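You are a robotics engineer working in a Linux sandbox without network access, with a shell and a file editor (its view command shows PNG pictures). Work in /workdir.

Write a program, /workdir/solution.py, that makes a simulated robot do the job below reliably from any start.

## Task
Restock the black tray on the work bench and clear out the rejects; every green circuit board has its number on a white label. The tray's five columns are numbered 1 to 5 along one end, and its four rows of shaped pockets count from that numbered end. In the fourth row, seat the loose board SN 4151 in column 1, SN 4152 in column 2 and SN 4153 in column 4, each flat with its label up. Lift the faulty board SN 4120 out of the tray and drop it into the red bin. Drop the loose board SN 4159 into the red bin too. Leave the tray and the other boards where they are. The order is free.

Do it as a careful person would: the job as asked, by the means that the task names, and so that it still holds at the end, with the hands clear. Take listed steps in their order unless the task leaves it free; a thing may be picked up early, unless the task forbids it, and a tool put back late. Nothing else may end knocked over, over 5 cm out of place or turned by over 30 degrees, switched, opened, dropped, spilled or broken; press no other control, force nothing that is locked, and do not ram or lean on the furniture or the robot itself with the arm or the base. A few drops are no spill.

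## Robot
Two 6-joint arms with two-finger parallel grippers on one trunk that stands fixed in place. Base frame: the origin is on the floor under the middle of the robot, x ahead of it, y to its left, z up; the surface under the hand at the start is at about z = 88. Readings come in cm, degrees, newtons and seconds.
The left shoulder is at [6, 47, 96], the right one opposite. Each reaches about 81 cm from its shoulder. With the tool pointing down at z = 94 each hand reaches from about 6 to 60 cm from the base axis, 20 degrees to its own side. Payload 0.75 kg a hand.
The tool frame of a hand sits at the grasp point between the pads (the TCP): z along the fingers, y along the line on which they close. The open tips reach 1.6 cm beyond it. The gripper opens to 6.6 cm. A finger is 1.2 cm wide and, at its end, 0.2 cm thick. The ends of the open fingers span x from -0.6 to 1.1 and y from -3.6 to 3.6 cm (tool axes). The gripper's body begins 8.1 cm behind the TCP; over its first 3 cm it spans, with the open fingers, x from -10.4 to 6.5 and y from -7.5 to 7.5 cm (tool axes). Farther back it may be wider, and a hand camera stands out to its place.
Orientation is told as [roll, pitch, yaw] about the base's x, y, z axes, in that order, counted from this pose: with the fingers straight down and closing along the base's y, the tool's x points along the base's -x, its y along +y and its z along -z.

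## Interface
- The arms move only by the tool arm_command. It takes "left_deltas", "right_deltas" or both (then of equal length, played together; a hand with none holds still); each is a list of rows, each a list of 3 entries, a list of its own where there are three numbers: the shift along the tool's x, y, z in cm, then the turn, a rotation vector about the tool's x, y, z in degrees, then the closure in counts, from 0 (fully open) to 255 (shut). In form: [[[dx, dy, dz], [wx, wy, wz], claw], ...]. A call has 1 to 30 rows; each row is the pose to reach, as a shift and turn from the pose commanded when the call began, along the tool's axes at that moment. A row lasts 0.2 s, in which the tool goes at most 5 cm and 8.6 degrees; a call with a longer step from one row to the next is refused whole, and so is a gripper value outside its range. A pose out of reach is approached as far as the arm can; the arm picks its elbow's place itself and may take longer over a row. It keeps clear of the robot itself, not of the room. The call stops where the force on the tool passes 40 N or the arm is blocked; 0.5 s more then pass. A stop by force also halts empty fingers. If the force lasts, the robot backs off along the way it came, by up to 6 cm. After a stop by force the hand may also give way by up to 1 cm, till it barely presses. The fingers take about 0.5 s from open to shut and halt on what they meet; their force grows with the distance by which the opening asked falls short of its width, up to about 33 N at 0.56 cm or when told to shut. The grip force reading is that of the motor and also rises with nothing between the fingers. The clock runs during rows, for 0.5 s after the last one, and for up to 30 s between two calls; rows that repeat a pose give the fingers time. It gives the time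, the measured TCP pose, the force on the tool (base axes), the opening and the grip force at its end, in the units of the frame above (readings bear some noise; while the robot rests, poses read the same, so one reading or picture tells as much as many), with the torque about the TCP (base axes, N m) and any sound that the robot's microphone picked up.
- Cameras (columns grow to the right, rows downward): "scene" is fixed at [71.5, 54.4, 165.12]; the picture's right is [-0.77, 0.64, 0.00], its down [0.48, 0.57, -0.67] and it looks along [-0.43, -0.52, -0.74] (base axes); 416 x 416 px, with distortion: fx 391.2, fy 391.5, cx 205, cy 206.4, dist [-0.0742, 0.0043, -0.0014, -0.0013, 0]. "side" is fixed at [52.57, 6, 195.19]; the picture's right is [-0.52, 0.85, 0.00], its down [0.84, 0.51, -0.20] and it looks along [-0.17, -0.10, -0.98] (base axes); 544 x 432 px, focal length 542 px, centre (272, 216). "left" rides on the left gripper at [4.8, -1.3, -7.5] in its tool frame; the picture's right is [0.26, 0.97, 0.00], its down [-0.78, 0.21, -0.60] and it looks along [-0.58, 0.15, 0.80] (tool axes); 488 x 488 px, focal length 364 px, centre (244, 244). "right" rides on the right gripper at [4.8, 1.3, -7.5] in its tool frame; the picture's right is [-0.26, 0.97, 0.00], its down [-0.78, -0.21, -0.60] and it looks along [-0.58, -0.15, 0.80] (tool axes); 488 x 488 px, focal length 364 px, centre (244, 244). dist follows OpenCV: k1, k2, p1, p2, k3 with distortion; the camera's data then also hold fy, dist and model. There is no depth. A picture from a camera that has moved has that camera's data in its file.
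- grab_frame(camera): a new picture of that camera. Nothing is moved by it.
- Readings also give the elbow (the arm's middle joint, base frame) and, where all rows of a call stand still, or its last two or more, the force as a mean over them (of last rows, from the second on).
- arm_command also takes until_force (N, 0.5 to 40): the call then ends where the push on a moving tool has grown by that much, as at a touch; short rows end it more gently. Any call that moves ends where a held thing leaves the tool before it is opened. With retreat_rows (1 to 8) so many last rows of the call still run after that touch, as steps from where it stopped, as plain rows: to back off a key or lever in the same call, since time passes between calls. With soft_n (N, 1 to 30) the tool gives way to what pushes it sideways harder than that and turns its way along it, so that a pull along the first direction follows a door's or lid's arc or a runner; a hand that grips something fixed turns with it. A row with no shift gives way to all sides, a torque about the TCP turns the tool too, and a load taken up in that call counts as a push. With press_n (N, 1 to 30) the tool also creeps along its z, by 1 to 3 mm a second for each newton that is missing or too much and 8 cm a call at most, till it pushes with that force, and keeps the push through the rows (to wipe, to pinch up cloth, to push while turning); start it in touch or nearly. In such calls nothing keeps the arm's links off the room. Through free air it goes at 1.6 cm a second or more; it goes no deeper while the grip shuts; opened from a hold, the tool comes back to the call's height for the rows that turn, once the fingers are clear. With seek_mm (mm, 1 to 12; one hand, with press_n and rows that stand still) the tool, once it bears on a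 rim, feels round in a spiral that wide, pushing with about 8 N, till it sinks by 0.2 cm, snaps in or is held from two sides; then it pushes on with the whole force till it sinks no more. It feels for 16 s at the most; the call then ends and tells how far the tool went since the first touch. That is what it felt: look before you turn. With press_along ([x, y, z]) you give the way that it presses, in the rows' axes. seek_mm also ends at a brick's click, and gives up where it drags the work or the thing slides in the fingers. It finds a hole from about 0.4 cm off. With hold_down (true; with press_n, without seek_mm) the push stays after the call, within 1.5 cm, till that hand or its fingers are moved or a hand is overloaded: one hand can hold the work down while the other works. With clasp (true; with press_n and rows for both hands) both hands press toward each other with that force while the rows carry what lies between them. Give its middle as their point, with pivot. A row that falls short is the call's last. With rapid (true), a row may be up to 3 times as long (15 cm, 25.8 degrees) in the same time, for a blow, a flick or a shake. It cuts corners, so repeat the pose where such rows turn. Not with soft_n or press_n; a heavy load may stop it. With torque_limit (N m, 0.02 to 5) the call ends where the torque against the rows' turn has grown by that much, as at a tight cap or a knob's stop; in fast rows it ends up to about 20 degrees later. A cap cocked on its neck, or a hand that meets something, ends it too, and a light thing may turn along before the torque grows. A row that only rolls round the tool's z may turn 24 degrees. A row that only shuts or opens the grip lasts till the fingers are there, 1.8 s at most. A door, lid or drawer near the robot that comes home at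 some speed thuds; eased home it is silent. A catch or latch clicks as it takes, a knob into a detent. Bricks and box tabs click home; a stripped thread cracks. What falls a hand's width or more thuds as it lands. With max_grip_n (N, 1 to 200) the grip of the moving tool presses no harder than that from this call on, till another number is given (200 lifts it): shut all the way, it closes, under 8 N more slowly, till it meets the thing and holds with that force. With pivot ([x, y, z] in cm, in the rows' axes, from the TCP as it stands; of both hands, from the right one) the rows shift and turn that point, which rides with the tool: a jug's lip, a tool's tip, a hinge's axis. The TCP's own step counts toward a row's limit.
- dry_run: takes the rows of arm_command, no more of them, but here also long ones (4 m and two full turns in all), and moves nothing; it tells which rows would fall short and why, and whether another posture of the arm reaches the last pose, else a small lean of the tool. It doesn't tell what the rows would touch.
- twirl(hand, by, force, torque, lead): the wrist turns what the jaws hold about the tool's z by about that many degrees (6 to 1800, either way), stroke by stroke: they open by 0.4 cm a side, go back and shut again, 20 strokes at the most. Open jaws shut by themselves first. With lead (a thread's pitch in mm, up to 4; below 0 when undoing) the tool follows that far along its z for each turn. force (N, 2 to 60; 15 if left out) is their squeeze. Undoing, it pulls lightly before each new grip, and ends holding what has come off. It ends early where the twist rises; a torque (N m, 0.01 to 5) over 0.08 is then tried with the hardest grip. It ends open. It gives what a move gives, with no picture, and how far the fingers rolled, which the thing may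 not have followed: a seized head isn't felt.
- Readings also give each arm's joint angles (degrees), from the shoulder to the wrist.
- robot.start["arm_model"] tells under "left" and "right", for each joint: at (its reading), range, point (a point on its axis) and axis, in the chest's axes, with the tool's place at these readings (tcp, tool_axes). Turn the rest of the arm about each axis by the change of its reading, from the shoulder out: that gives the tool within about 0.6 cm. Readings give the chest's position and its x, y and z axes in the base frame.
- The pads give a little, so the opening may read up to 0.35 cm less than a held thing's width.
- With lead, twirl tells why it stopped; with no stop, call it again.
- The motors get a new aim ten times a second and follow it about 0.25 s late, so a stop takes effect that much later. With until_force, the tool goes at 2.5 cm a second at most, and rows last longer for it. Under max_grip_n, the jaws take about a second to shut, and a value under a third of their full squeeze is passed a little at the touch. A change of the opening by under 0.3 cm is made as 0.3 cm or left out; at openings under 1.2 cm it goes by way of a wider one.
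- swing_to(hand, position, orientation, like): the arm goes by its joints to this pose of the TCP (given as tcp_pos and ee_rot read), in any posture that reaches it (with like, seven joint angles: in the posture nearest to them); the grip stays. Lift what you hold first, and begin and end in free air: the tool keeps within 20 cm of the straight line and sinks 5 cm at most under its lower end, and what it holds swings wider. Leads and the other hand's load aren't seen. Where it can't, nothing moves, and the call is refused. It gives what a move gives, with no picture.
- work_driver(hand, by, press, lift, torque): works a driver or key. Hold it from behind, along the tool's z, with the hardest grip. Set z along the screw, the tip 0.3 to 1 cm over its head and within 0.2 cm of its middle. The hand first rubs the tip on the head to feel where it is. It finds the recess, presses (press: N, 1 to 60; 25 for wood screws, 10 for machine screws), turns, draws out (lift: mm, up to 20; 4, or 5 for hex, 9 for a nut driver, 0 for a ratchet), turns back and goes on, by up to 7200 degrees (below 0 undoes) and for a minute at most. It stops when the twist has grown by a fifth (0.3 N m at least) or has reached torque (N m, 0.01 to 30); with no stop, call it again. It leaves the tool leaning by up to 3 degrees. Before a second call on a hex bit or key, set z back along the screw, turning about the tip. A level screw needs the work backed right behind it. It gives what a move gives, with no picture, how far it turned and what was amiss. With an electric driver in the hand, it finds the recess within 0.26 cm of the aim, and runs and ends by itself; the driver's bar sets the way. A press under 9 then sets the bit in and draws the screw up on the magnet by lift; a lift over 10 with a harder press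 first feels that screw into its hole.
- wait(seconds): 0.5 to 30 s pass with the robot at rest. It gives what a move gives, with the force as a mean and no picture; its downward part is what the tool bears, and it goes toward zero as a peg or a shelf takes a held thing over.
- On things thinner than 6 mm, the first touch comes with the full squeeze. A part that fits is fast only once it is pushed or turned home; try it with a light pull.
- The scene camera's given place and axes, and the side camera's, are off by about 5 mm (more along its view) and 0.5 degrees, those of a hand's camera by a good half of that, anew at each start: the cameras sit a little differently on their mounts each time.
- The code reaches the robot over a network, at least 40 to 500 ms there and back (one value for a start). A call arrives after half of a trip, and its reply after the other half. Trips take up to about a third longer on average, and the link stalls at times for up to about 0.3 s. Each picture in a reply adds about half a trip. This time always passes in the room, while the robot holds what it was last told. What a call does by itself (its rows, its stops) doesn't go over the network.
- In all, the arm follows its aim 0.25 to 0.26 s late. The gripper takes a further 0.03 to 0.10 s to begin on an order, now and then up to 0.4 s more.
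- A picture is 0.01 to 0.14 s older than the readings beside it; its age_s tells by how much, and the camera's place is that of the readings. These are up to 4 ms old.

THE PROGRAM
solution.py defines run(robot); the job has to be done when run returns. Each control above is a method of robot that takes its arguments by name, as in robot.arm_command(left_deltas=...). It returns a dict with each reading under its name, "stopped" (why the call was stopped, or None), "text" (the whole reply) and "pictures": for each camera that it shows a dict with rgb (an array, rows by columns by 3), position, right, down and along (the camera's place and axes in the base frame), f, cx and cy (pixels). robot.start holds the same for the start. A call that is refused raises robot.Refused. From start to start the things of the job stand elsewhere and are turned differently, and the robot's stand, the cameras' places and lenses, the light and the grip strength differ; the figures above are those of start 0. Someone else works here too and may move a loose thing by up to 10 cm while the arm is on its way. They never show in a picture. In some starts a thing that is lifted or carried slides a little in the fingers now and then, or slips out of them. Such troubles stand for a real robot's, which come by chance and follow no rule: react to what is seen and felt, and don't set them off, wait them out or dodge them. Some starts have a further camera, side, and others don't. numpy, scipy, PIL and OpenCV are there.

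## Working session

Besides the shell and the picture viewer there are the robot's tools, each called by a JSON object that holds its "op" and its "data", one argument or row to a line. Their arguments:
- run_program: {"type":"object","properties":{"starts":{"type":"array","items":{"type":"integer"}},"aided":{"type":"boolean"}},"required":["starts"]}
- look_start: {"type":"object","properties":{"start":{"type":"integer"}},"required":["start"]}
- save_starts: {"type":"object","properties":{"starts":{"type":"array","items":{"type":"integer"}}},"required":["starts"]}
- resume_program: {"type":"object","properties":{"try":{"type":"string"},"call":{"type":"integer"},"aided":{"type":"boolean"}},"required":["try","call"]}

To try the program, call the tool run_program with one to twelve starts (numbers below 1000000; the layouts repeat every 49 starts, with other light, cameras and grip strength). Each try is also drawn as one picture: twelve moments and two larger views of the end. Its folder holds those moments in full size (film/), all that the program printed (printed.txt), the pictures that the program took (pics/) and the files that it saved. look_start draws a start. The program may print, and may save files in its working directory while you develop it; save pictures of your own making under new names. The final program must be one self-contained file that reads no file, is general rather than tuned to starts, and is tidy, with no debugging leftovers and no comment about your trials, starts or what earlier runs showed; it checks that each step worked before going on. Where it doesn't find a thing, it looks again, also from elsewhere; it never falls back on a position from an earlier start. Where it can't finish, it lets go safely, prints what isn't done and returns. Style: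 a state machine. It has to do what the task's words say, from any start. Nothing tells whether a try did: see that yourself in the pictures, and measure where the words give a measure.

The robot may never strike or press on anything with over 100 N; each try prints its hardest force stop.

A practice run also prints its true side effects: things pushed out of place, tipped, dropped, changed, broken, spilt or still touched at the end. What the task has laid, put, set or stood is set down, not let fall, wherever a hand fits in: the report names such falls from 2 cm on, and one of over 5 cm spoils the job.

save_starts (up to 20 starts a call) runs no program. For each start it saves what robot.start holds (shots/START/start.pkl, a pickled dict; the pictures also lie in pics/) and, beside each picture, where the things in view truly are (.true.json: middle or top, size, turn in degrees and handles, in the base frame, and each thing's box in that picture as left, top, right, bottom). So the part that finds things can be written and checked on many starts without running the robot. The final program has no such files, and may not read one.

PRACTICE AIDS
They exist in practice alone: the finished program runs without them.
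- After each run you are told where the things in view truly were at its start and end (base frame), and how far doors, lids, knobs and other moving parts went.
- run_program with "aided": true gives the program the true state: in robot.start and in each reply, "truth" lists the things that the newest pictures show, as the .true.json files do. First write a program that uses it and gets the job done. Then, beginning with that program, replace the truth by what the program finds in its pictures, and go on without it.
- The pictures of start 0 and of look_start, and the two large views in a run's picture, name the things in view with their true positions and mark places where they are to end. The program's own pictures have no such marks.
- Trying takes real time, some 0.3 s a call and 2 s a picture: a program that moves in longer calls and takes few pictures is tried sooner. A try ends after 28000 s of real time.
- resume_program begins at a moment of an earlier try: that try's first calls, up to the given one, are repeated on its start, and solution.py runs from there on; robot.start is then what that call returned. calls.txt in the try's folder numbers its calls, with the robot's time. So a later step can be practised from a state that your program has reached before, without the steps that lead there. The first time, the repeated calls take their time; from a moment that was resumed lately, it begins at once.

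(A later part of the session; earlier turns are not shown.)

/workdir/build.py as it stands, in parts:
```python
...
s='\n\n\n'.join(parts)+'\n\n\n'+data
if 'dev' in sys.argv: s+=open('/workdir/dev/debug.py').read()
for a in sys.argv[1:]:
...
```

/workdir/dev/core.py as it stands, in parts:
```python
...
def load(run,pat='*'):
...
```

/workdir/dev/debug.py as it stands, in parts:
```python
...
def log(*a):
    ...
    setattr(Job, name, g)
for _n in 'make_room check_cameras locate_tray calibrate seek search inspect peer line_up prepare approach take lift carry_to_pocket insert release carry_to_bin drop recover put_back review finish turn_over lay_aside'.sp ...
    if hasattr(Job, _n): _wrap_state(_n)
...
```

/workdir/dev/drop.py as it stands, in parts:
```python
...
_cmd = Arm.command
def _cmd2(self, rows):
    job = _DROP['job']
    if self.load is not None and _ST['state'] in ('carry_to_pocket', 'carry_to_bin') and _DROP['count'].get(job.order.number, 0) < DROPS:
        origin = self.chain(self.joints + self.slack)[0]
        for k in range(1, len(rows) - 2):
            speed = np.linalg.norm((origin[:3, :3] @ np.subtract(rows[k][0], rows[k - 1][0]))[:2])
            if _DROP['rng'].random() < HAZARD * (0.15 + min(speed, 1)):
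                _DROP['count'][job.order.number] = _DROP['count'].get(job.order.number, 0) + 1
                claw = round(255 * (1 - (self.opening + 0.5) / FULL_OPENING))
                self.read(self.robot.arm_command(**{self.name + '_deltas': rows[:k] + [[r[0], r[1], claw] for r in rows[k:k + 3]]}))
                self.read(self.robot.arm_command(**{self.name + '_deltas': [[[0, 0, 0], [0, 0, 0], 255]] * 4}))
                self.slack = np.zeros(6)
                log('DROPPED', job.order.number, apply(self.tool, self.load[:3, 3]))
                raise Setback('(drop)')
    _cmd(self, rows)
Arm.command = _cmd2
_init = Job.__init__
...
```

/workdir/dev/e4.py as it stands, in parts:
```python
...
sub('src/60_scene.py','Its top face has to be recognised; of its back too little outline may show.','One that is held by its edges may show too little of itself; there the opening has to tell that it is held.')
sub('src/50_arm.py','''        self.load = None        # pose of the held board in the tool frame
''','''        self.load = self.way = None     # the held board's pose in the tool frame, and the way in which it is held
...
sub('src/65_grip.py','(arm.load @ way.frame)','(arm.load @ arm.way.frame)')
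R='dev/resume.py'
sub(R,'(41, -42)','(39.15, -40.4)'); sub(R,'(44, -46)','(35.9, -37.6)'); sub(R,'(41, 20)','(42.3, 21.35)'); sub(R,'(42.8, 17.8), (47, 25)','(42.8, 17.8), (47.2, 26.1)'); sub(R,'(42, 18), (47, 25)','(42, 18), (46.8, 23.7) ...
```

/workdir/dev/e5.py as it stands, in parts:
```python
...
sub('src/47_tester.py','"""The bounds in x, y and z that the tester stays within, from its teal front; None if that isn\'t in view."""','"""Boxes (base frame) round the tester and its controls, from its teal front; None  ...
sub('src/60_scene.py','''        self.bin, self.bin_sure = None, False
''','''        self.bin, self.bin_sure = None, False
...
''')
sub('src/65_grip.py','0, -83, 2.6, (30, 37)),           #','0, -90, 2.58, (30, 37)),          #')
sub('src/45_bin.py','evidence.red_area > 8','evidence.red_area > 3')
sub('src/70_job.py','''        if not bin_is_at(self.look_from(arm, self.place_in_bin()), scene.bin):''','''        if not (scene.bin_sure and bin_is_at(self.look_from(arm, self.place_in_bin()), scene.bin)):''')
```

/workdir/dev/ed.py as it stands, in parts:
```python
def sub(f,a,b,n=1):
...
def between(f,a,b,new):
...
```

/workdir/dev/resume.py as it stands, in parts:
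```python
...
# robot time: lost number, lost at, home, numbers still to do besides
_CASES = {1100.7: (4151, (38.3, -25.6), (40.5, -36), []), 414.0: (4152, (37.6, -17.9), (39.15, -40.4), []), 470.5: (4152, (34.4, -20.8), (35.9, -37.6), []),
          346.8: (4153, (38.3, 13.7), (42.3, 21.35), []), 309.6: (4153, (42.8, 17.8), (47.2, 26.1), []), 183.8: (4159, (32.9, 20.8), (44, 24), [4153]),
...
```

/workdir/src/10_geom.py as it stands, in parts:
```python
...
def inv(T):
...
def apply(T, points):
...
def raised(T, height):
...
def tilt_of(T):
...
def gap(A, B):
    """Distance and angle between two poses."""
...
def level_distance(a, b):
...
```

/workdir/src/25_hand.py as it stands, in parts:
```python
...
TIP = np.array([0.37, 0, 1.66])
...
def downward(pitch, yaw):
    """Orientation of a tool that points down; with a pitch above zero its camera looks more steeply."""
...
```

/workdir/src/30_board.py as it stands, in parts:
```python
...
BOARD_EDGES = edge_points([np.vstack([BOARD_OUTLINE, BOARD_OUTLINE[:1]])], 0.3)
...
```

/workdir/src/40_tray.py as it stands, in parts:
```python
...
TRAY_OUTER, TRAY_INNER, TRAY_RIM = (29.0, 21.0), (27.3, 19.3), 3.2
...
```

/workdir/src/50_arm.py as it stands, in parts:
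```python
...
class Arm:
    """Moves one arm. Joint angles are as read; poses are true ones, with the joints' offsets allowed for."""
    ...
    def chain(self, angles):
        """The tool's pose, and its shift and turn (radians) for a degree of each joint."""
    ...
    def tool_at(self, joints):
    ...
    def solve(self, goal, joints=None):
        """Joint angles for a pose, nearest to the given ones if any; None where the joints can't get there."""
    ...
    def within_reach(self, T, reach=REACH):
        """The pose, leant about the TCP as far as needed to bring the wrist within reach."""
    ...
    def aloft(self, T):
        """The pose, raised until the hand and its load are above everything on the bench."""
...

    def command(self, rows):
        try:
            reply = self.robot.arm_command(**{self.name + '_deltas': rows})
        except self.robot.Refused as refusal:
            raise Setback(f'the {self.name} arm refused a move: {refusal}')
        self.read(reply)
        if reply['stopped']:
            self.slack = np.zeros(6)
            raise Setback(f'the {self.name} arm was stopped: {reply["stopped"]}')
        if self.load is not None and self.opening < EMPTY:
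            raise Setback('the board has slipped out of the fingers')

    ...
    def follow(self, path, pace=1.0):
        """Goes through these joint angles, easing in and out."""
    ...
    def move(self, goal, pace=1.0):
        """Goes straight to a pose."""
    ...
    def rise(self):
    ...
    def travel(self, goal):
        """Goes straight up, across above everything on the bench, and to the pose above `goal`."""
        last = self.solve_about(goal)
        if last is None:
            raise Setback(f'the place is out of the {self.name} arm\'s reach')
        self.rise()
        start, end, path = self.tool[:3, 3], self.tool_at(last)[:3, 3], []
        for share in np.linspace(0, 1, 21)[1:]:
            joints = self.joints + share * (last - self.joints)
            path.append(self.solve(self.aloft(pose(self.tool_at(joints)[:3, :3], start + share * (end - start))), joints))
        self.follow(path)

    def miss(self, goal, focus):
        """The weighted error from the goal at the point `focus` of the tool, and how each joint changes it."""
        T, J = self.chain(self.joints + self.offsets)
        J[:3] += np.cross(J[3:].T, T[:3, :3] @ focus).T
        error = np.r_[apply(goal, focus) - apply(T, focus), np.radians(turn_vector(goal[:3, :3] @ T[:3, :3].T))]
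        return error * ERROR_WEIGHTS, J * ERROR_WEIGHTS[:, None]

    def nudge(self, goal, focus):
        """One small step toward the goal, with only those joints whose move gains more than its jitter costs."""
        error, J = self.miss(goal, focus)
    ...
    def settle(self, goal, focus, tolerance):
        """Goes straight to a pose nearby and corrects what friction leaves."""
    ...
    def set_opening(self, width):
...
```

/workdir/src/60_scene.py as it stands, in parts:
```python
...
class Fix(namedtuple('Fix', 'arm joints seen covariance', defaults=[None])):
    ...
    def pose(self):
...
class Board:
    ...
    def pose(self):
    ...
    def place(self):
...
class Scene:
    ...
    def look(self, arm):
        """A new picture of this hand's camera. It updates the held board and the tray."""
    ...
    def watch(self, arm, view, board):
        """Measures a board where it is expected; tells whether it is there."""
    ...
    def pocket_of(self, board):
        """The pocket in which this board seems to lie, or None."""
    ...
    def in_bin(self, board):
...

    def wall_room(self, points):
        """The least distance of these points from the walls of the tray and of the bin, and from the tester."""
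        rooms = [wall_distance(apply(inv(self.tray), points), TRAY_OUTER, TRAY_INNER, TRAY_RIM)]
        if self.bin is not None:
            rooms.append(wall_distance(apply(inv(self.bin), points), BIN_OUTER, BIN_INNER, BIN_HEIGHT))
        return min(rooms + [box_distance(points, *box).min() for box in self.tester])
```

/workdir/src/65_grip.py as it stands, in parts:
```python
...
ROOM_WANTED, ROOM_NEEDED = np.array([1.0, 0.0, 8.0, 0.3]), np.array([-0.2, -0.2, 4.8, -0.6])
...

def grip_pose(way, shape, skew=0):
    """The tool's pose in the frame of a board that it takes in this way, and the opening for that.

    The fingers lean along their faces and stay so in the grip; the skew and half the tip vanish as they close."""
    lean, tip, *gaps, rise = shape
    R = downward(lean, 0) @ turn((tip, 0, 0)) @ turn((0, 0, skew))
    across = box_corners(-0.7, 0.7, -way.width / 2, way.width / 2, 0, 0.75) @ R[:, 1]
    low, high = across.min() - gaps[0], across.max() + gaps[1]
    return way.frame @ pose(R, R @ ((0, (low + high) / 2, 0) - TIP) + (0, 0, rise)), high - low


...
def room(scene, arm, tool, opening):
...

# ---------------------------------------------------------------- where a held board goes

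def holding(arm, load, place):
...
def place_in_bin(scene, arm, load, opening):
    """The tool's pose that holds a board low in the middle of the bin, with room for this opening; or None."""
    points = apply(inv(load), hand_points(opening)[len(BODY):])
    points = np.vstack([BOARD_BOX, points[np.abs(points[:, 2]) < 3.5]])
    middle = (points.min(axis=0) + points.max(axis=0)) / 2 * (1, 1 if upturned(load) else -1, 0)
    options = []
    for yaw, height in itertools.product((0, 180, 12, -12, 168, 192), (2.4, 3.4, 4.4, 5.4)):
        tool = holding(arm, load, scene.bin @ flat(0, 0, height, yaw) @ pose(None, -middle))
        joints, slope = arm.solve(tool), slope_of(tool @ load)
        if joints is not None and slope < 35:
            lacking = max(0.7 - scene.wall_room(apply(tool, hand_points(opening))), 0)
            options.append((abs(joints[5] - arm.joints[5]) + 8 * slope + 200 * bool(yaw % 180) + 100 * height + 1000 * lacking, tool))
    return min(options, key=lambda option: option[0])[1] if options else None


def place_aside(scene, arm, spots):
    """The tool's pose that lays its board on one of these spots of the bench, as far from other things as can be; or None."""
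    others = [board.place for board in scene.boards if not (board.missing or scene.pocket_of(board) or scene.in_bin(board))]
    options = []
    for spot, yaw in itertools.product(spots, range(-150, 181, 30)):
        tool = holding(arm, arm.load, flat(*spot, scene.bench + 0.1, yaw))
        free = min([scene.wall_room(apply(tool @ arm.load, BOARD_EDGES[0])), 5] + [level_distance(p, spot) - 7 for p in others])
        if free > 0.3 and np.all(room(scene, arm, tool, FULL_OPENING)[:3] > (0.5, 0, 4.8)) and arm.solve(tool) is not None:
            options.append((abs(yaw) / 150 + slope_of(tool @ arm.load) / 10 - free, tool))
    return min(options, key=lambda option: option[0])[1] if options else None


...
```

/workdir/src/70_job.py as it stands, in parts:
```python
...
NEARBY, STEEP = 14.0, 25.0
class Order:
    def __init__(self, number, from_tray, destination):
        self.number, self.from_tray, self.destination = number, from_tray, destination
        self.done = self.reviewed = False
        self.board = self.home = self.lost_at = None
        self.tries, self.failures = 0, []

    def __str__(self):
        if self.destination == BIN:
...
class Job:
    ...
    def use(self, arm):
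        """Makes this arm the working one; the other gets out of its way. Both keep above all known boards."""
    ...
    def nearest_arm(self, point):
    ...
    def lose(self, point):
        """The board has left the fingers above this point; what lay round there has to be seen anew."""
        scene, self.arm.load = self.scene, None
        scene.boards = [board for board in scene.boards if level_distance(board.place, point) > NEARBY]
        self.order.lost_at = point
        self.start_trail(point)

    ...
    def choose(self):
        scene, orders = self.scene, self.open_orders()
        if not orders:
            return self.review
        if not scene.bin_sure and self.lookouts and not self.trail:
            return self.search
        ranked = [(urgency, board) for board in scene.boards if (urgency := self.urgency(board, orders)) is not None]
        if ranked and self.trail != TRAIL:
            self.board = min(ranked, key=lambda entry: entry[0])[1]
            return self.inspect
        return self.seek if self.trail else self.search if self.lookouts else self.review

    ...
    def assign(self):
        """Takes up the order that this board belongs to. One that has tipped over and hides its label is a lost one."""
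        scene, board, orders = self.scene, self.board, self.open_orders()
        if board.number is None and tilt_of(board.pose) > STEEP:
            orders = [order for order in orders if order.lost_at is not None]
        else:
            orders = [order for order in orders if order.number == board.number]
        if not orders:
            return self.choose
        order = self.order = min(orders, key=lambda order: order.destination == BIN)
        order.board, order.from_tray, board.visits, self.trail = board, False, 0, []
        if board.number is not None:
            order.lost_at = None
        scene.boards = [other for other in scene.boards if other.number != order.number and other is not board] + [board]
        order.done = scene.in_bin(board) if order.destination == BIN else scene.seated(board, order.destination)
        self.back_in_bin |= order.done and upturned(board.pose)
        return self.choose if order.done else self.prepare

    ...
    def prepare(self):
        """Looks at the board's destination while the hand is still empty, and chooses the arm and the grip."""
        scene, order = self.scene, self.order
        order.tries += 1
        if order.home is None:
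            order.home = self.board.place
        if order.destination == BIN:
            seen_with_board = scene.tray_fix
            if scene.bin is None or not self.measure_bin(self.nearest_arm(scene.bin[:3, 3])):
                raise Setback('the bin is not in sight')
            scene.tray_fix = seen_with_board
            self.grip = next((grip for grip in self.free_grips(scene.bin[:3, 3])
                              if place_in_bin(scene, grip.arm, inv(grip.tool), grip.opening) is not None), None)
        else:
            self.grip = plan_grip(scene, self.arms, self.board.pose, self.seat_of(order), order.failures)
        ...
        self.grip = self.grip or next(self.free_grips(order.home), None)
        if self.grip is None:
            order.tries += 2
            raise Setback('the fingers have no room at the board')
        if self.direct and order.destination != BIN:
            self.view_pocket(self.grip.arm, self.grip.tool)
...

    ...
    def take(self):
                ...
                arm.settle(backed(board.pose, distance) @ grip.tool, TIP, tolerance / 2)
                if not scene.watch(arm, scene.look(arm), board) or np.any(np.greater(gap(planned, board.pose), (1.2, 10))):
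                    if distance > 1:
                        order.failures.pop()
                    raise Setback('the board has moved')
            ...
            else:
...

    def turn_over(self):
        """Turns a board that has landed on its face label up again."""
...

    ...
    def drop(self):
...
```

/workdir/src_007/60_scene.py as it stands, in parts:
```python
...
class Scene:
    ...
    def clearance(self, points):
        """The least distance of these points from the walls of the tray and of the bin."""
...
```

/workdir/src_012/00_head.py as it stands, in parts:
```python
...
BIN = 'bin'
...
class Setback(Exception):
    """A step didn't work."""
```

View /workdir/v/a.png

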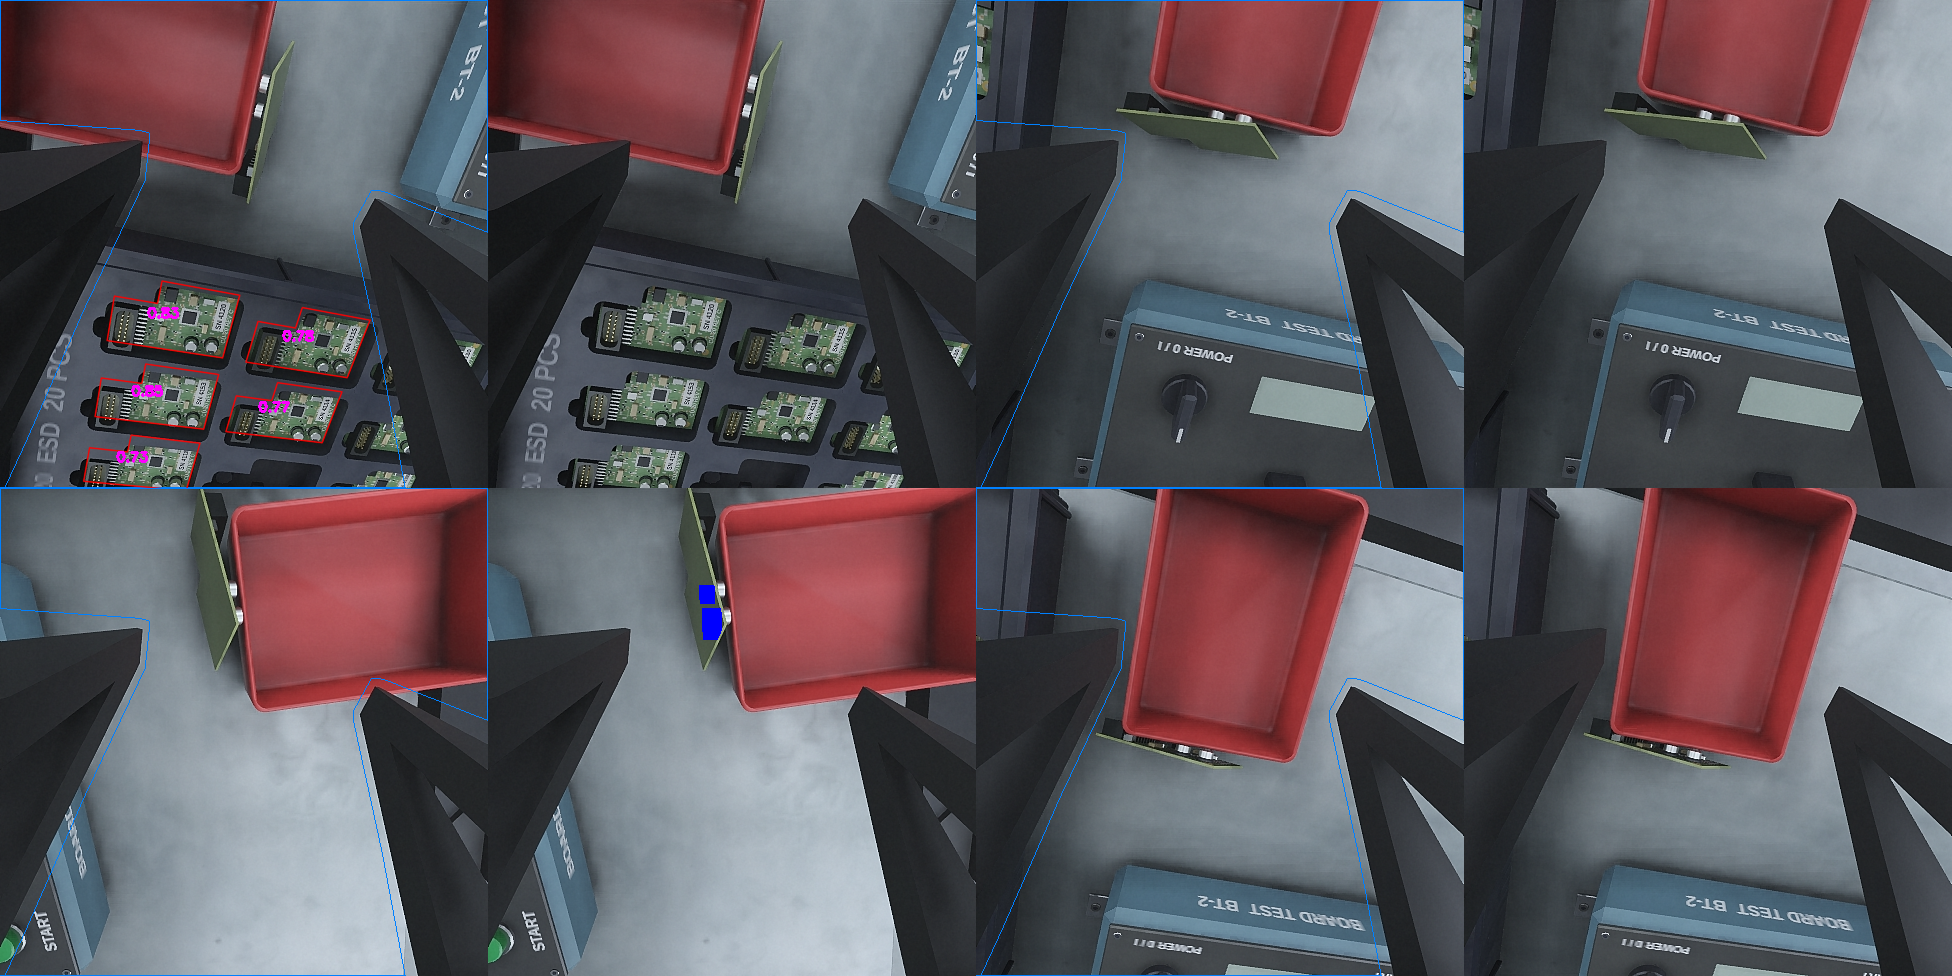

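```bash
cd /workdir && cp -r src src_017 && cat > dev/e6.py <<'EOF'
from ed import *
# arm
sub('src/50_arm.py','''    def command(self, rows):
        try:
            reply = self.robot.arm_command(**{self.name + '_deltas': rows})''','''    def command(self, rows, **options):
        try:
            reply = self.robot.arm_command(**{self.name + '_deltas': rows}, **options)''')
between('src/50_arm.py','''        self.rise()
        start, end, path''','''    def miss(''','''        self.rise()
        middle = np.zeros(3) if self.load is None else self.load[:3, 3]
        start, end, path = apply(self.tool, middle), apply(self.tool_at(last), middle), []
        for share in np.linspace(0, 1, 21)[1:]:
            joints = self.joints + share * (last - self.joints)
            R = self.tool_at(joints)[:3, :3]
            path.append(self.solve(self.aloft(pose(R, start + share * (end - start) - R @ middle)), joints))
        self.follow(path)

    def wipe(self, shift):
        """Presses the fingertips down lightly and draws them along; the shift is in the base frame."""
        axes = self.chain(self.joints)[0][:3, :3].T
        rows = [[(share * axes @ shift).tolist(), [0, 0, 0], self.claw] for share in np.linspace(-0.2, 1.1, 30).clip(0, 1)]
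        self.command(rows, press_n=2, press_along=(axes @ (0, 0, -1)).tolist())

''')
# scene
sub('src/60_scene.py','''    def wall_room(self, points):''','''    def clearance(self, T, board=None):
        """How far this board, at the pose T, is from the walls and from other loose boards; 5 cm at most."""
        others = [b for b in self.boards if not (b is board or b.missing or self.pocket_of(b) or self.in_bin(b))]
        return min([5, self.wall_room(apply(T, BOARD_EDGES[0]))] + [level_distance(b.place, T[:3, 3]) - 7 for b in others])

    def wall_room(self, points):''')
# grips
sub('src/65_grip.py','''    others = [board.place for board in scene.boards if not (board.missing or scene.pocket_of(board) or scene.in_bin(board))]
''','')
sub('src/65_grip.py','''        free = min([scene.wall_room(apply(tool @ arm.load, BOARD_EDGES[0])), 5] + [level_distance(p, spot) - 7 for p in others])
''','''        free = scene.clearance(tool @ arm.load)
''')
sub('src/65_grip.py','''# ---------------------------------------------------------------- where a held board goes
''','''def plan_drag(scene, arm, board):
    """The tool's pose that touches a board on the bench, and the shifts that draw it clear of the walls; or None."""
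    if board.place[2] > scene.bench + 3.5 or scene.in_bin(board) or scene.pocket_of(board):
        return None
    spot, cramped = apply(board.pose, (0.1, -0.9, 0)), scene.clearance(board.pose, board)
    best, most = None, cramped + 1
    for yaw, ahead, across in itertools.product((0, -90, 90, -45, 45), (0, -3, 4, 8, 12), (0, -3, 3)):
        tool = arm.within_reach(pose(downward(0, yaw), spot - downward(0, yaw) @ TIP))
        stops = [pose(None, (x, 0, 0)) for x in np.linspace(0, ahead, 4)] + [pose(None, (ahead, across, 0))]
        free = [scene.clearance(stop @ board.pose, board) for stop in stops]
        rooms = np.min([room(scene, arm, stop @ tool, 0) for stop in stops], axis=0)
        gain = free[-1] - 0.15 * abs(ahead) - max(1 - rooms[0], 0)
        safe = min(free) > cramped - 0.4 and (ahead >= 0 or apply(inv(scene.tray), spot)[0] > 10 - TRAY_OUTER[0])
        if gain > most and safe and np.all(rooms > ROOM_NEEDED) and arm.solve(tool) is not None:
            best, most = (tool, [shift for shift in ((ahead, 0, 0), (0, across, 0)) if any(shift)]), gain
    return best


# ---------------------------------------------------------------- where a held board goes
''')
# job
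sub('src/70_job.py','''        self.board = self.home = self.lost_at = None
        self.tries, self.failures = 0, []
''','''        self.board = self.home = self.lost_at = None
        self.tries, self.tried_at = 0, np.eye(4)
        self.failures = []          # the ways in which the board could not be taken at that pose
''')
between('src/70_job.py','''        if board.number is None and tilt_of(board.pose) > STEEP:
            orders = [order for''','''        order.board, order.from_tray''','''        lost = [order for order in orders if order.lost_at is not None]
        if board.number is None and tilt_of(board.pose) > STEEP:
            lost.sort(key=lambda order: (level_distance(order.lost_at, board.place) > 2 * NEARBY, order.destination == BIN))
            order = next(iter(lost), None)
        else:
            order = next((order for order in (self.trail and lost or orders) if order.number == board.number), None)
        if order is None:
            return self.choose
        self.order = order
''')
sub('src/70_job.py','''            order.home = self.board.place
''','''            order.home = self.board.place
        if np.any(np.greater(gap(order.tried_at, self.board.pose), (2.5, 20))):
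            order.tried_at, order.failures = self.board.pose, []
''')
sub('src/70_job.py','''        if self.grip is None:
            order.tries += 2
            raise Setback('the fingers have no room at the board')
''','''        if self.grip is None:
            return self.drag
''')
sub('src/70_job.py','''                if not scene.watch(arm, scene.look(arm), board) or np.any(np.greater(gap(planned, board.pose), (1.2, 10))):
                    if distance > 1:
''','''                if not scene.watch(arm, scene.look(arm), board):
                    raise Setback('the board is out of sight')
                if np.any(np.greater(gap(planned, board.pose), (1.2, 10))):
                    if distance > 1:
''')
sub('src/70_job.py','''    def turn_over(self):''','''    def drag(self):
        """Draws a board that the fingers can't get round away from the walls."""
        arm = self.use(self.nearest_arm(self.board.place))
        plan = plan_drag(self.scene, arm, self.board)
        if plan is None:
            self.order.tries += 2
            raise Setback('the fingers have no room at the board')
        tool, shifts = plan
        arm.travel(tool)
        arm.set_opening(0)
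        arm.settle(raised(tool, 0.6), TIP, 0.3)
        self.lose(self.board.place + np.sum(shifts, axis=0))
        for shift in shifts:
            arm.wipe(shift)
        arm.move(raised(arm.tool, 3), 0.5)
        return self.choose

    def turn_over(self):''')
sub('src/70_job.py','"""The board has left the fingers above this point; what lay round there has to be seen anew."""','"""The board has got to somewhere near this point; what lay round there has to be seen anew."""')
sub('dev/debug.py','turn_over lay_aside','turn_over lay_aside drag')
sub('dev/drop.py','def _cmd2(self, rows):','def _cmd2(self, rows, **kw):')
sub('dev/drop.py','    _cmd(self, rows)\n','    _cmd(self, rows, **kw)\n')
sub('dev/resume.py','_CASES = {','_CASES = {835.1: (4152, (44, -31), (44.8, -43), []), 997.0: (4120, (30.8, 16.8), (44.6, 14), []), 226.7: (4151, (44.9, -38), (48.6, -41), [4152]),\n          ')
EOF
cd dev && python3 e6.py && cd .. && cat >> dev/debug.py <<'EOF'
_wipe = Arm.wipe
def _wipe2(self, shift):
    a = self.tool[:3, 3]; _wipe(self, shift); log('    wipe', shift, a, self.tool[:3, 3], _ST['rep'][self.name + '_ft_force'], _ST['rep']['text'][:200].replace('\n', ' '))
Arm.wipe = _wipe2
EOF
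python3 build.py dev resume.py; sed -n 305,316p runs/017_start67/calls.txt | cut -c1-120; sed -n 445,452p runs/017_start82/calls.txt | cut -c1-120; sed -n 80,86p runs/017_start59/calls.txt | cut -c1-120
```

```text
2228 lines
305 812.0 s arm_command
306 812.6 s grab_frame
307 819.6 s arm_command
308 824.1 s arm_command
309 824.7 s grab_frame
310 830.7 s arm_command
311 835.1 s arm_command
312 835.7 s grab_frame
313 840.1 s arm_command
314 842.2 s arm_command
315 842.7 s grab_frame
316 847.0 s arm_command
445 989.0 s arm_command
446 991.6 s arm_command
447 991.8 s grab_frame
448 997.0 s arm_command
449 997.1 s grab_frame
450 1002.6 s arm_command
451 1004.0 s arm_command
452 1005.9 s arm_command
80 220.7 s arm_command
81 222.5 s arm_command
82 224.3 s arm_command
83 226.7 s arm_command
84 228.5 s arm_command
85 233.2 s arm_command
86 237.8 s arm_command
```

{"op": "resume_program", "data": {
  "try": "017_start67",
  "call": 311
}}

```text
start 67: the program ran to its end; ended at 1328 s after 163 calls; force stops 0; side effects: none; picture: runs/018_start67/film.png
truly, at the start (base frame, cm): circuit board middle [40.0, -33.0, 88.7], turned 85.0 degrees; bench tray pocket D1 top [36.0, -21.7, 91.1], turned 90.0 degrees; circuit board middle [44.8, -43.0, 88.7], turned -56.0 degrees; bench tray pocket D2 top [36.0, -14.4, 91.1], turned 90.0 degrees; circuit board middle [45.4, 19.0, 88.7], turned 90.0 degrees; bench tray pocket D4 top [36.0, 0.3, 91.1], turned 90.0 degrees; circuit board middle [36.0, 7.7, 91.8], turned 90.0 degrees; rework bin middle [29.5, 29.8, 91.0], turned 176.0 degrees; circuit board middle [45.4, 28.0, 88.7], turned 90.0 degrees; circuit board middle [36.0, -7.0, 91.8], turned 90.0 degrees; circuit board middle [47.2, 7.7, 91.8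], turned 90.0 degrees; circuit board middle [47.3, -14.4, 91.8], turned 90.0 degrees; circuit board middle [47.2, 0.4, 91.8], turned 90.0 degrees; bench tray middle [53.4, -7.0, 91.7], turned 90.0 degrees; tester power switch middle [54.7, 26.0, 96.6], turned to 0.0 degrees (shut 0.0, open 90.0); circuit board middle [58.4, 7.7, 91.8], turned 90.0 degrees
truly, at the end (base frame, cm): circuit board middle [36.0, -21.7, 91.8], turned 90.0 degrees; bench tray pocket D1 top [36.0, -21.7, 91.1], turned 90.0 degrees; circuit board middle [36.1, -14.3, 91.8], turned 89.0 degrees; bench tray pocket D2 top [36.0, -14.4, 91.1], turned 90.0 degrees; circuit board middle [36.1, 0.4, 91.8], turned 90.0 degrees; bench tray pocket D4 top [36.0, 0.3, 91.1], turned 90.0 degrees; circuit board middle [36.0, 7.7, 91.8], turned 90.0 degrees; rework bin middle [29.5, 29.8, 91.0], turned 176.0 degrees; circuit board middle [45.4, 28.0, 88.7], turned 90.0 degrees; white near button middle [29.4, -53.0, 90.4], slid to -0.0 (shut 0.0, open 0.4); drive switch middle [39.5, -53.5, 90.9], turned to 0.0 degrees (shut 0.0, open 90.0); black far button middle [29.4, -58.0, 90.4], slid to -0.0 (shut 0.0, open 0.4); green start button middle [54.5, 44.0, 96.1], slid to -0.0 (shut 0.0, open 0.4); clamp switch middle [39.5, -61.0, 90.9], turned to 0.0 degrees (shut 0.0, open 90.0); tester power switch middle [54.7, 26.0, 96.6], turned to 0.0 degrees (shut 0.0, open 90.0); red stop button middle [30.5, -69.5, 91.8], slid to 0.0 (shut 0.0, open 0.7)
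truly, parts that move: tester power switch turns from 0 (shut) to 90 (open) degrees: 0 at the start, 0 to 0 on the way, 0 at the end; green start button slides from 0 (shut) to 4 (open) mm: -0 at the start, -0 to -0 on the way, -0 at the end; white near button slides from 0 (shut) to 4 (open) mm: -0 at the start, -0 to -0 on the way, -0 at the end; drive switch turns from 0 (shut) to 90 (open) degrees: 0 at the start, 0 to 0 on the way, 0 at the end; black far button slides from 0 (shut) to 4 (open) mm: -0 at the start, -0 to -0 on the way, -0 at the end; clamp switch turns from 0 (shut) to 90 (open) degrees: 0 at the start, 0 to 0 on the way, 0 at the end; red stop button slides from 0 (shut) to 7 (open) mm: 0 at the start, 0 to 0 on the way, 0 at the end
The job is done.
pics 45 calls 163 sim 1328 real 685
```

{"op": "resume_program", "data": {
  "try": "017_start82",
  "call": 448
}}

```text
start 82: the program ran to its end; ended at 1290 s after 84 calls; force stops 0; side effects: low board c2 tipped; low board c2 on the floor; low board c2 was dropped, not set down; picture: runs/019_start82/film.png
truly, at the start (base frame, cm): circuit board middle [45.6, -38.0, 88.7], turned 90.0 degrees; bench tray pocket D1 top [35.2, -26.7, 91.1], turned 90.0 degrees; circuit board middle [31.2, -47.3, 88.7], turned -16.0 degrees; bench tray pocket D2 top [35.2, -19.4, 91.1], turned 90.0 degrees; circuit board middle [44.6, 14.0, 88.7], turned 90.0 degrees; bench tray pocket D4 top [35.2, -4.7, 91.1], turned 90.0 degrees; circuit board middle [35.2, 2.7, 91.8], turned 90.0 degrees; rework bin middle [29.1, 20.2, 91.0], turned -177.0 degrees; circuit board middle [44.6, 23.0, 88.7], turned 90.0 degrees; circuit board middle [35.2, -12.0, 91.8], turned 90.0 degrees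; green start button middle [54.5, 39.0, 96.1], slid to -0.0 (shut 0.0, open 0.4); circuit board middle [46.4, -19.4, 91.8], turned 90.0 degrees; circuit board middle [46.4, -4.6, 91.8], turned 90.0 degrees; bench tray middle [52.6, -12.0, 91.7], turned 90.0 degrees; circuit board middle [46.4, 2.7, 91.8], turned 90.0 degrees; tester power switch middle [54.7, 21.0, 96.6], turned to 0.0 degrees (shut 0.0, open 90.0)
truly, at the end (base frame, cm): circuit board middle [35.3, -26.7, 91.8], turned 90.0 degrees; bench tray pocket D1 top [35.2, -26.7, 91.1], turned 90.0 degrees; circuit board middle [53.1, -7.0, 0.5], turned 73.0 degrees; bench tray pocket D2 top [35.2, -19.4, 91.1], turned 90.0 degrees; circuit board middle [35.2, -4.7, 91.8], turned 90.0 degrees; bench tray pocket D4 top [35.1, -4.7, 91.1], turned 90.0 degrees; circuit board middle [32.7, 11.3, 88.5], turned -91.0 degrees; rework bin middle [28.9, 20.6, 91.0], turned -177.0 degrees; circuit board middle [38.0, 18.2, 90.9], turned 64.0 degrees; white near button middle [29.4, -58.0, 90.4], slid to -0.0 (shut 0.0, open 0.4); drive switch middle [39.5, -58.5, 90.9], turned to 0.0 degrees (shut 0.0, open 90.0); green start button middle [54.5, 39.0, 96.1], slid to -0.0 (shut 0.0, open 0.4); black far button middle [29.4, -63.0, 90.4], slid to -0.0 (shut 0.0, open 0.4); circuit board middle [46.4, -19.4, 91.8], turned 90.0 degrees; clamp switch middle [39.5, -66.0, 90.9], turned to 0.0 degrees (shut 0.0, open 90.0); tester power switch middle [54.7, 21.0, 96.6], turned to 0.0 degrees (shut 0.0, open 90.0)
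truly, parts that move: green start button slides from 0 (shut) to 4 (open) mm: -0 at the start, -0 to -0 on the way, -0 at the end; tester power switch turns from 0 (shut) to 90 (open) degrees: 0 at the start, 0 to 0 on the way, 0 at the end; white near button slides from 0 (shut) to 4 (open) mm: -0 at the start, -0 to -0 on the way, -0 at the end; drive switch turns from 0 (shut) to 90 (open) degrees: 0 at the start, 0 to 0 on the way, 0 at the end; black far button slides from 0 (shut) to 4 (open) mm: -0 at the start, -0 to -0 on the way, -0 at the end; clamp switch turns from 0 (shut) to 90 (open) degrees: 0 at the start, 0 to 0 on the way, 0 at the end; red stop button slides from 0 (shut) to 7 (open) mm: 0 at the start, 0 to 0 on the way, 0 at the end
Setback in drag: the fingers have no room at the board
Setback in drag: the fingers have no room at the board
Setback in drag: the fingers have no room at the board
Setback in drag: the fingers have no room at the board
Not done: SN 4120 into the bin
pics 28 calls 84 sim 1290 real 597
```

```bash
cd /workdir && grep -v "play n" runs/018_start67/log.txt | awk '/PREPARE/{c++} c>=1' | head -60 | cut -c1-250; echo; grep -v "play n" runs/019_start82/log.txt | awk '/INSPECT/{c++} c>=1' | head -14 | cut -c1-250;  grep "bin " runs/019_start82/log.txt | tail -3
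```

```text
  58 1009.3 PREPARE 4152
  58 1009.3     grip None
  58 1009.3     grip None
  58 1009.3     grip None
  58 1009.3 DRAG 4152
  63 1045.9     wipe (0, -3, 0) [ 45.76 -30.85  91.45] [ 45.75 -33.29  90.69] [11.7, 7.4, 9.8] time_s: 1045.9 left_tcp_pos: [32.23, 42.81, 111.67] left_ee_rot: [0.2, -2.9, 2.4] left_ft_force: [2.1, -1.0, 1.5] left_mean force: [2.6, -0.32, 0.82] left_
  64 1048.5 SEEK 4152
  70 1070.2   p21 r tcp[ 46.22 -38.13 107.91] op6.59 
  70 1070.2     scan [((44.7, 28.0, 88.2), 0, 1, 4159), ((45.9, -32.9, 89.3), 180, 175, None)] [(2, 5), (2, 4), (3, 5), (3, 4), (4, 5), (4, 4), (4, 3), (4, 1)]
  70 1070.2 INSPECT 4152
  74 1089.4   p22 r tcp[ 45.99 -28.92  99.22] op6.59 tray d[-0.01  0.04  0.02] 0.12 sd[0.03 0.02 0.05] 
  74 1089.4     watch True None [ 45.78 -32.87  89.16] rpy[-179.7    3.6 -179.9] d0.15 tip [ 0.73 -2.36  9.01] w11[-3.4 19.9 -0.5]
  74 1089.4 PREPARE 4152
  74 1089.4     grip None
  74 1089.4     grip ('right', '0.3 5.10', '[-0.  0.  0.] w6[ 3.5  0.2 -0. ]', array([ 0.96,  1.63,  8.94, 12.14]))
  74 1089.4 APPROACH 4152
  77 1099.4   p23 r tcp[ 48.   -34.05  99.56] op6.59 tray d[ 0.07  0.21 -0.03] 0.19 sd[0.35 0.18 0.24] 
  77 1099.4     watch True None [ 45.88 -32.9   89.19] rpy[-179.8    3.7 -179.9] d0.11 tip [-0.27  0.13  8.95] w6[ 3.7  0.3 -0.1]
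  78 1102.2     regrip 0.1 5.09 [ 0. -0. -0.] w6[ 1.5  0.1 -0. ] [ 0.98  1.76  9.08 11.84] in pocket [ 10.4  -40.86  -2.22]
  78 1102.2 TAKE 4152
  80 1105.7   p24 r tcp[ 48.14 -33.85  93.65] op5.11 
  80 1105.7     watch True None [ 45.85 -32.89  89.15] rpy[-179.8    3.7 -179.9] d0.05 tip [-0.05 -0.01  3.08] w6[ 1.7  0.5 -0.2]
  82 1108.6   p25 r tcp[ 48.27 -33.8   91.68] op5.11 
  82 1108.6     watch True None [ 45.87 -32.88  89.16] rpy[-179.9    3.6 -179.9] d0.02 tip [-0.03 -0.06  1.1 ] w6[ 1.5  0.3 -0. ]
  85 1113.4   p26 r tcp[ 48.37 -33.88  90.42] op5.11 
  85 1113.4     watch True None [ 45.86 -32.87  89.14] rpy[-180.     3.6 -179.9] d0.03 tip [-0.06  0.03 -0.14] w6[ 1.1 -0.  -0.2]
  86 1116.2 LIFT 4152
  88 1118.8   p27 r tcp[ 48.34 -33.87  91.95] op3.78 tip@board[-0.07 -0.01 -0.16] w6[ 1.3 -0.  -0.2] 
  88 1118.8 TURN_OVER 4152
  94 1146.6   p28 r tcp[ 39.13 -20.36 103.86] op3.78 tray d[-0.17 -0.26  0.04] 0.16 sd[0.05 0.03 0.11] tip@board[-0.02 -0.01 -0.13] w6[ 1.  -2.8 -0.1] 
  96 1150.5   p29 r tcp[ 38.8 -20.5  99.9] op3.78 tray d[ 0.04 -0.03 -0.03] 0.09 sd[0.03 0.02 0.08] tip@board[-0.03 -0.02 -0.12] w6[ 1.  -2.8 -0.1] 
 100 1162.9   p30 r tcp[ 38.82 -32.97  98.98] op3.60 tip@board[-0.03  0.    0.87] w6[  -0.1 -178.    -1.5] UNSEEN 
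 100 1162.9 LAY_ASIDE 4152
 110 1202.4 INSPECT 4152
 116 1227.8   p31 r tcp[ 42.88 -46.32  99.2 ] op6.59 
 116 1227.8     watch True 4152 [ 46.13 -43.34  88.19] rpy[  0.4   0.2 -33. ] d1.52 tip [2.35 2.22 9.15] w0[ 0.4 20.1 -3.2]
 116 1227.8 PREPARE 4152
 116 1227.8     grip ('right', '0.0 2.91', '[0. 0. 0.] w0[0. 0. 0.]', array([ 7.61,  2.96,  8.67, 17.55]))
 118 1234.6   p32 r tcp[ 35.2  -18.58 101.61] op6.59 tray d[-0.01 -0.01 -0.05] 0.16 sd[0.02 0.01 0.03] 
 120 1238.2   p33 r tcp[ 32.08 -15.46  99.03] op6.59 tray d[-0.03  0.03 -0.01] 0.12 sd[0.02 0.03 0.05] 
 120 1238.2     green 0.0
 120 1238.2 APPROACH 4152
 123 1246.5   p34 r tcp[ 42.42 -42.29  98.96] op6.59 
 123 1246.5     watch True 4152 [ 46.08 -43.36  88.14] rpy[  0.1  -0.  -32.9] d0.08 tip [-0.24 -0.27  8.72] w0[1.1 0.4 0.1]
 124 1249.3     regrip 0.0 2.91 [0. 0. 0.] w0[0. 0. 0.] [ 7.58  2.74  8.6  17.64] in pocket [ 10.72 -51.04  -3.36]
 124 1249.3 TAKE 4152
 127 1254.6   p35 r tcp[ 42.5  -42.48  92.81] op2.88 
 127 1254.6     watch True 4152 [ 46.09 -43.34  88.15] rpy[  0.1   0.2 -32.9] d0.02 tip [-0.05 -0.08  2.54] w0[-0.  -0.5 -0.1]
 129 1257.9   p36 r tcp[ 42.47 -42.61  91.39] op2.88 
 129 1257.9     watch True 4152 [ 46.13 -43.36  88.16] rpy[  0.3  -0.2 -32.8] d0.05 tip [ 0.05 -0.02  1.14] w0[-1.   0.2  0.3]
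 134 1266.3   p37 r tcp[ 42.62 -42.54  90.35] op2.88 
 134 1266.3     watch True 4152 [ 46.07 -43.39  88.13] rpy[ -0.1   0.  -32.9] d0.07 tip [-0.11  0.04  0.11] w0[ 0.3 -0.5 -0.2]
 135 1269.1 LIFT 4152
 137 1271.8   p38 r tcp[ 42.69 -42.59  92.04] op1.58 tip@board[-0.12 -0.04  0.07] w0[ 0.3 -0.5 -0.2] 
 137 1271.8 CARRY_TO_POCKET 4152
 140 1282.0   p39 r tcp[ 31.87 -15.59  99.77] op1.58 tray d[ 0.01 -0.01 -0.  ] 0.07 sd[0.02 0.02 0.05] tip@board[-0.12 -0.04  0.07] w0[ 0.2 -0.6 -0.2] 
 140 1282.0 LINE_UP 4152
 142 1285.5   p40 r tcp[ 31.78 -15.41  96.64] op1.58 tray d[-0.01  0.    0.02] 0.06 sd[0.02 0.03 0.05] tip@board[-0.12 -0.04  0.07] w0[ 0.2 -0.6 -0.2] 
 142 1285.5     errors h3.20 mean [-0.19  0.11 -0.19] max [0.2  0.12 0.23] zmin -0.23
 148 1295.5   p41 r tcp[ 31.92 -15.43  95.34] op1.58 tray d[ 0.01 -0.01 -0.02] 0.10 sd[0.02 0.02 0.05] tip@board[-0.11 -0.04  0.05] w0[ 0.1 -0.6 -0.2] 

  47 1124.4 INSPECT 
  50 1133.8   p19 l tcp[ 31.58  10.74 104.1 ] op6.58 
  50 1133.8     watch False None [33.78 12.97 94.97] rpy[-175.4   44.3  -85. ] d0.00 tip [0.85 2.51 7.29] w7[ 8.6 30.4  2.7]
  50 1133.8     scan [((33.8, 13.0, 95.0), -85, 136, None), ((32.9, 11.4, 89.7), 0, 163, None)] [(2, 4), (3, 4), (4, 4), (4, 3)]
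  50 1133.8 SEEK 
  54 1149.8   p20 l tcp[ 31.81  11.14 107.42] op6.58 tray d[-0.15 -0.12 -0.02] 0.46 sd[0.04 0.04 0.09] 
  54 1149.8     scan [((33.8, 13.0, 95.0), -85, 136, None), ((32.6, 11.3, 89.1), -2, 175, None)] [(2, 4), (3, 4), (4, 4), (4, 3), (3, 2)]
  54 1149.8 INSPECT 
  56 1155.0   p21 l tcp[32.88  7.72 98.82] op6.58 tray d[ 0.03 -0.   -0.07] 0.11 sd[0.03 0.03 0.07] 
  56 1155.0     watch True None [32.65 11.33 88.95] rpy[-179.7    4.5   -1.5] d0.14 tip [ 0.39 -1.93  8.85] w11[-4.3 20.  -0.5]
  56 1155.0 PREPARE 4120
  61 1166.2   p22 l tcp[ 33.01  20.71 111.24] op6.58 
  61 1166.2     bin True True [28.79 20.53] 3
  61 1166.2     grip None
  68 1200.4     bin True True [28.79 20.55] 3
  75 1233.9     bin True True [28.75 20.52] 2
  82 1267.3     bin True True [28.84 20.54] 2
```

```bash
cd /workdir && cat > dev/e7.py <<'EOF'
from ed import *
between('src/65_grip.py','    best, most = None, cramped + 1','''

# ---------------------------------------------------------------- where a held''','''    aheads = (0, 4, 8, 12) + (-3,) * bool(apply(inv(scene.tray), spot)[0] > 10 - TRAY_OUTER[0])
    options = []
    for yaw, ahead, across in itertools.product((0, -90, 90, -45, 45), aheads, (0, -3, 3)):
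        tool = arm.within_reach(pose(downward(0, yaw), spot - downward(0, yaw) @ TIP))
        stops = [pose(None, (x, 0, 0)) for x in np.linspace(0, ahead, 4)] + [pose(None, (ahead, across, 0))]
        free = [scene.clearance(stop @ board.pose, board) for stop in stops]
        rooms = np.min([room(scene, arm, stop @ tool, 0) for stop in stops], axis=0)
        if min(free) > cramped - 0.4 and free[-1] > cramped + 1 and np.all(rooms > ROOM_NEEDED) and arm.solve(tool) is not None:
            shifts = [shift for shift in ((ahead, 0, 0), (0, across, 0)) if any(shift)]
            options.append((0.15 * abs(ahead) - free[-1] - min(rooms[0], 1), (tool, shifts)))
    return cheapest(options)
''')
sub('src/65_grip.py','return min(options, key=lambda option: option[0])[1] if options else None','return cheapest(options)',2)
sub('src/65_grip.py','''def grip_pose(''','''def cheapest(options):
    """Of pairs of a cost and a choice, the choice that costs least; None if there are none."""
    return min(options, key=lambda option: option[0], default=(0, None))[1]


def grip_pose(''')
sub('src/70_job.py','''            self.board = min(ranked, key=lambda entry: entry[0])[1]''','''            self.board = cheapest(ranked)''')
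EOF
cd dev && python3 e7.py && cd .. && python3 build.py dev resume.py
```

```text
2233 lines
```

{"op": "resume_program", "data": {
  "try": "017_start82",
  "call": 448
}}

```text
start 82: the program ran to its end; ended at 1603 s after 235 calls; force stops 0; side effects: low board c2 tipped; low board c2 on the floor; low board c2 was dropped, not set down; picture: runs/020_start82/film.png
truly, at the start (base frame, cm): circuit board middle [45.6, -38.0, 88.7], turned 90.0 degrees; bench tray pocket D1 top [35.2, -26.7, 91.1], turned 90.0 degrees; circuit board middle [31.2, -47.3, 88.7], turned -16.0 degrees; bench tray pocket D2 top [35.2, -19.4, 91.1], turned 90.0 degrees; circuit board middle [44.6, 14.0, 88.7], turned 90.0 degrees; bench tray pocket D4 top [35.2, -4.7, 91.1], turned 90.0 degrees; circuit board middle [35.2, 2.7, 91.8], turned 90.0 degrees; rework bin middle [29.1, 20.2, 91.0], turned -177.0 degrees; circuit board middle [44.6, 23.0, 88.7], turned 90.0 degrees; circuit board middle [35.2, -12.0, 91.8], turned 90.0 degrees; green start button middle [54.5, 39.0, 96.1], slid to -0.0 (shut 0.0, open 0.4); circuit board middle [46.4, -19.4, 91.8], turned 90.0 degrees; circuit board middle [46.4, -4.6, 91.8], turned 90.0 degrees; bench tray middle [52.6, -12.0, 91.7], turned 90.0 degrees; circuit board middle [46.4, 2.7, 91.8], turned 90.0 degrees; tester power switch middle [54.7, 21.0, 96.6], turned to 0.0 degrees (shut 0.0, open 90.0)
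truly, at the end (base frame, cm): circuit board middle [35.3, -26.7, 91.8], turned 90.0 degrees; bench tray pocket D1 top [35.2, -26.7, 91.1], turned 90.0 degrees; bench tray pocket D2 top [35.2, -19.4, 91.1], turned 90.0 degrees; circuit board middle [35.2, -4.7, 91.8], turned 90.0 degrees; bench tray pocket D4 top [35.2, -4.7, 91.1], turned 90.0 degrees; circuit board middle [29.0, 19.6, 88.9], turned -91.0 degrees; rework bin middle [28.3, 20.6, 91.0], turned -179.0 degrees; circuit board middle [39.3, 21.4, 88.5], turned 0.0 degrees; white near button middle [29.4, -58.0, 90.4], slid to -0.0 (shut 0.0, open 0.4); drive switch middle [39.5, -58.5, 90.9], turned to 0.0 degrees (shut 0.0, open 90.0); green start button middle [54.5, 39.0, 96.1], slid to -0.0 (shut 0.0, open 0.4); black far button middle [29.4, -63.0, 90.4], slid to -0.0 (shut 0.0, open 0.4); clamp switch middle [39.5, -66.0, 90.9], turned to 0.0 degrees (shut 0.0, open 90.0); circuit board middle [46.4, -19.4, 91.8], turned 90.0 degrees; tester power switch middle [54.7, 21.0, 96.6], turned to 0.0 degrees (shut 0.0, open 90.0); circuit board middle [57.5, -26.7, 91.8], turned 89.0 degrees
truly, parts that move: green start button slides from 0 (shut) to 4 (open) mm: -0 at the start, -0 to -0 on the way, -0 at the end; tester power switch turns from 0 (shut) to 90 (open) degrees: 0 at the start, 0 to 0 on the way, 0 at the end; white near button slides from 0 (shut) to 4 (open) mm: -0 at the start, -0 to -0 on the way, -0 at the end; drive switch turns from 0 (shut) to 90 (open) degrees: 0 at the start, 0 to 0 on the way, 0 at the end; black far button slides from 0 (shut) to 4 (open) mm: -0 at the start, -0 to -0 on the way, -0 at the end; clamp switch turns from 0 (shut) to 90 (open) degrees: 0 at the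 start, 0 to 0 on the way, 0 at the end
Setback in take: something is in the left hand's way
Setback in take: something is in the left hand's way
Setback in lift: the left arm was stopped: stopped in row 4 (left hand): the held thing left the tool; the commanded pose is now the measured one
Setback in take: the fingers closed to 1.57 cm
The job is done.
pics 62 calls 235 sim 1603 real 1246
```

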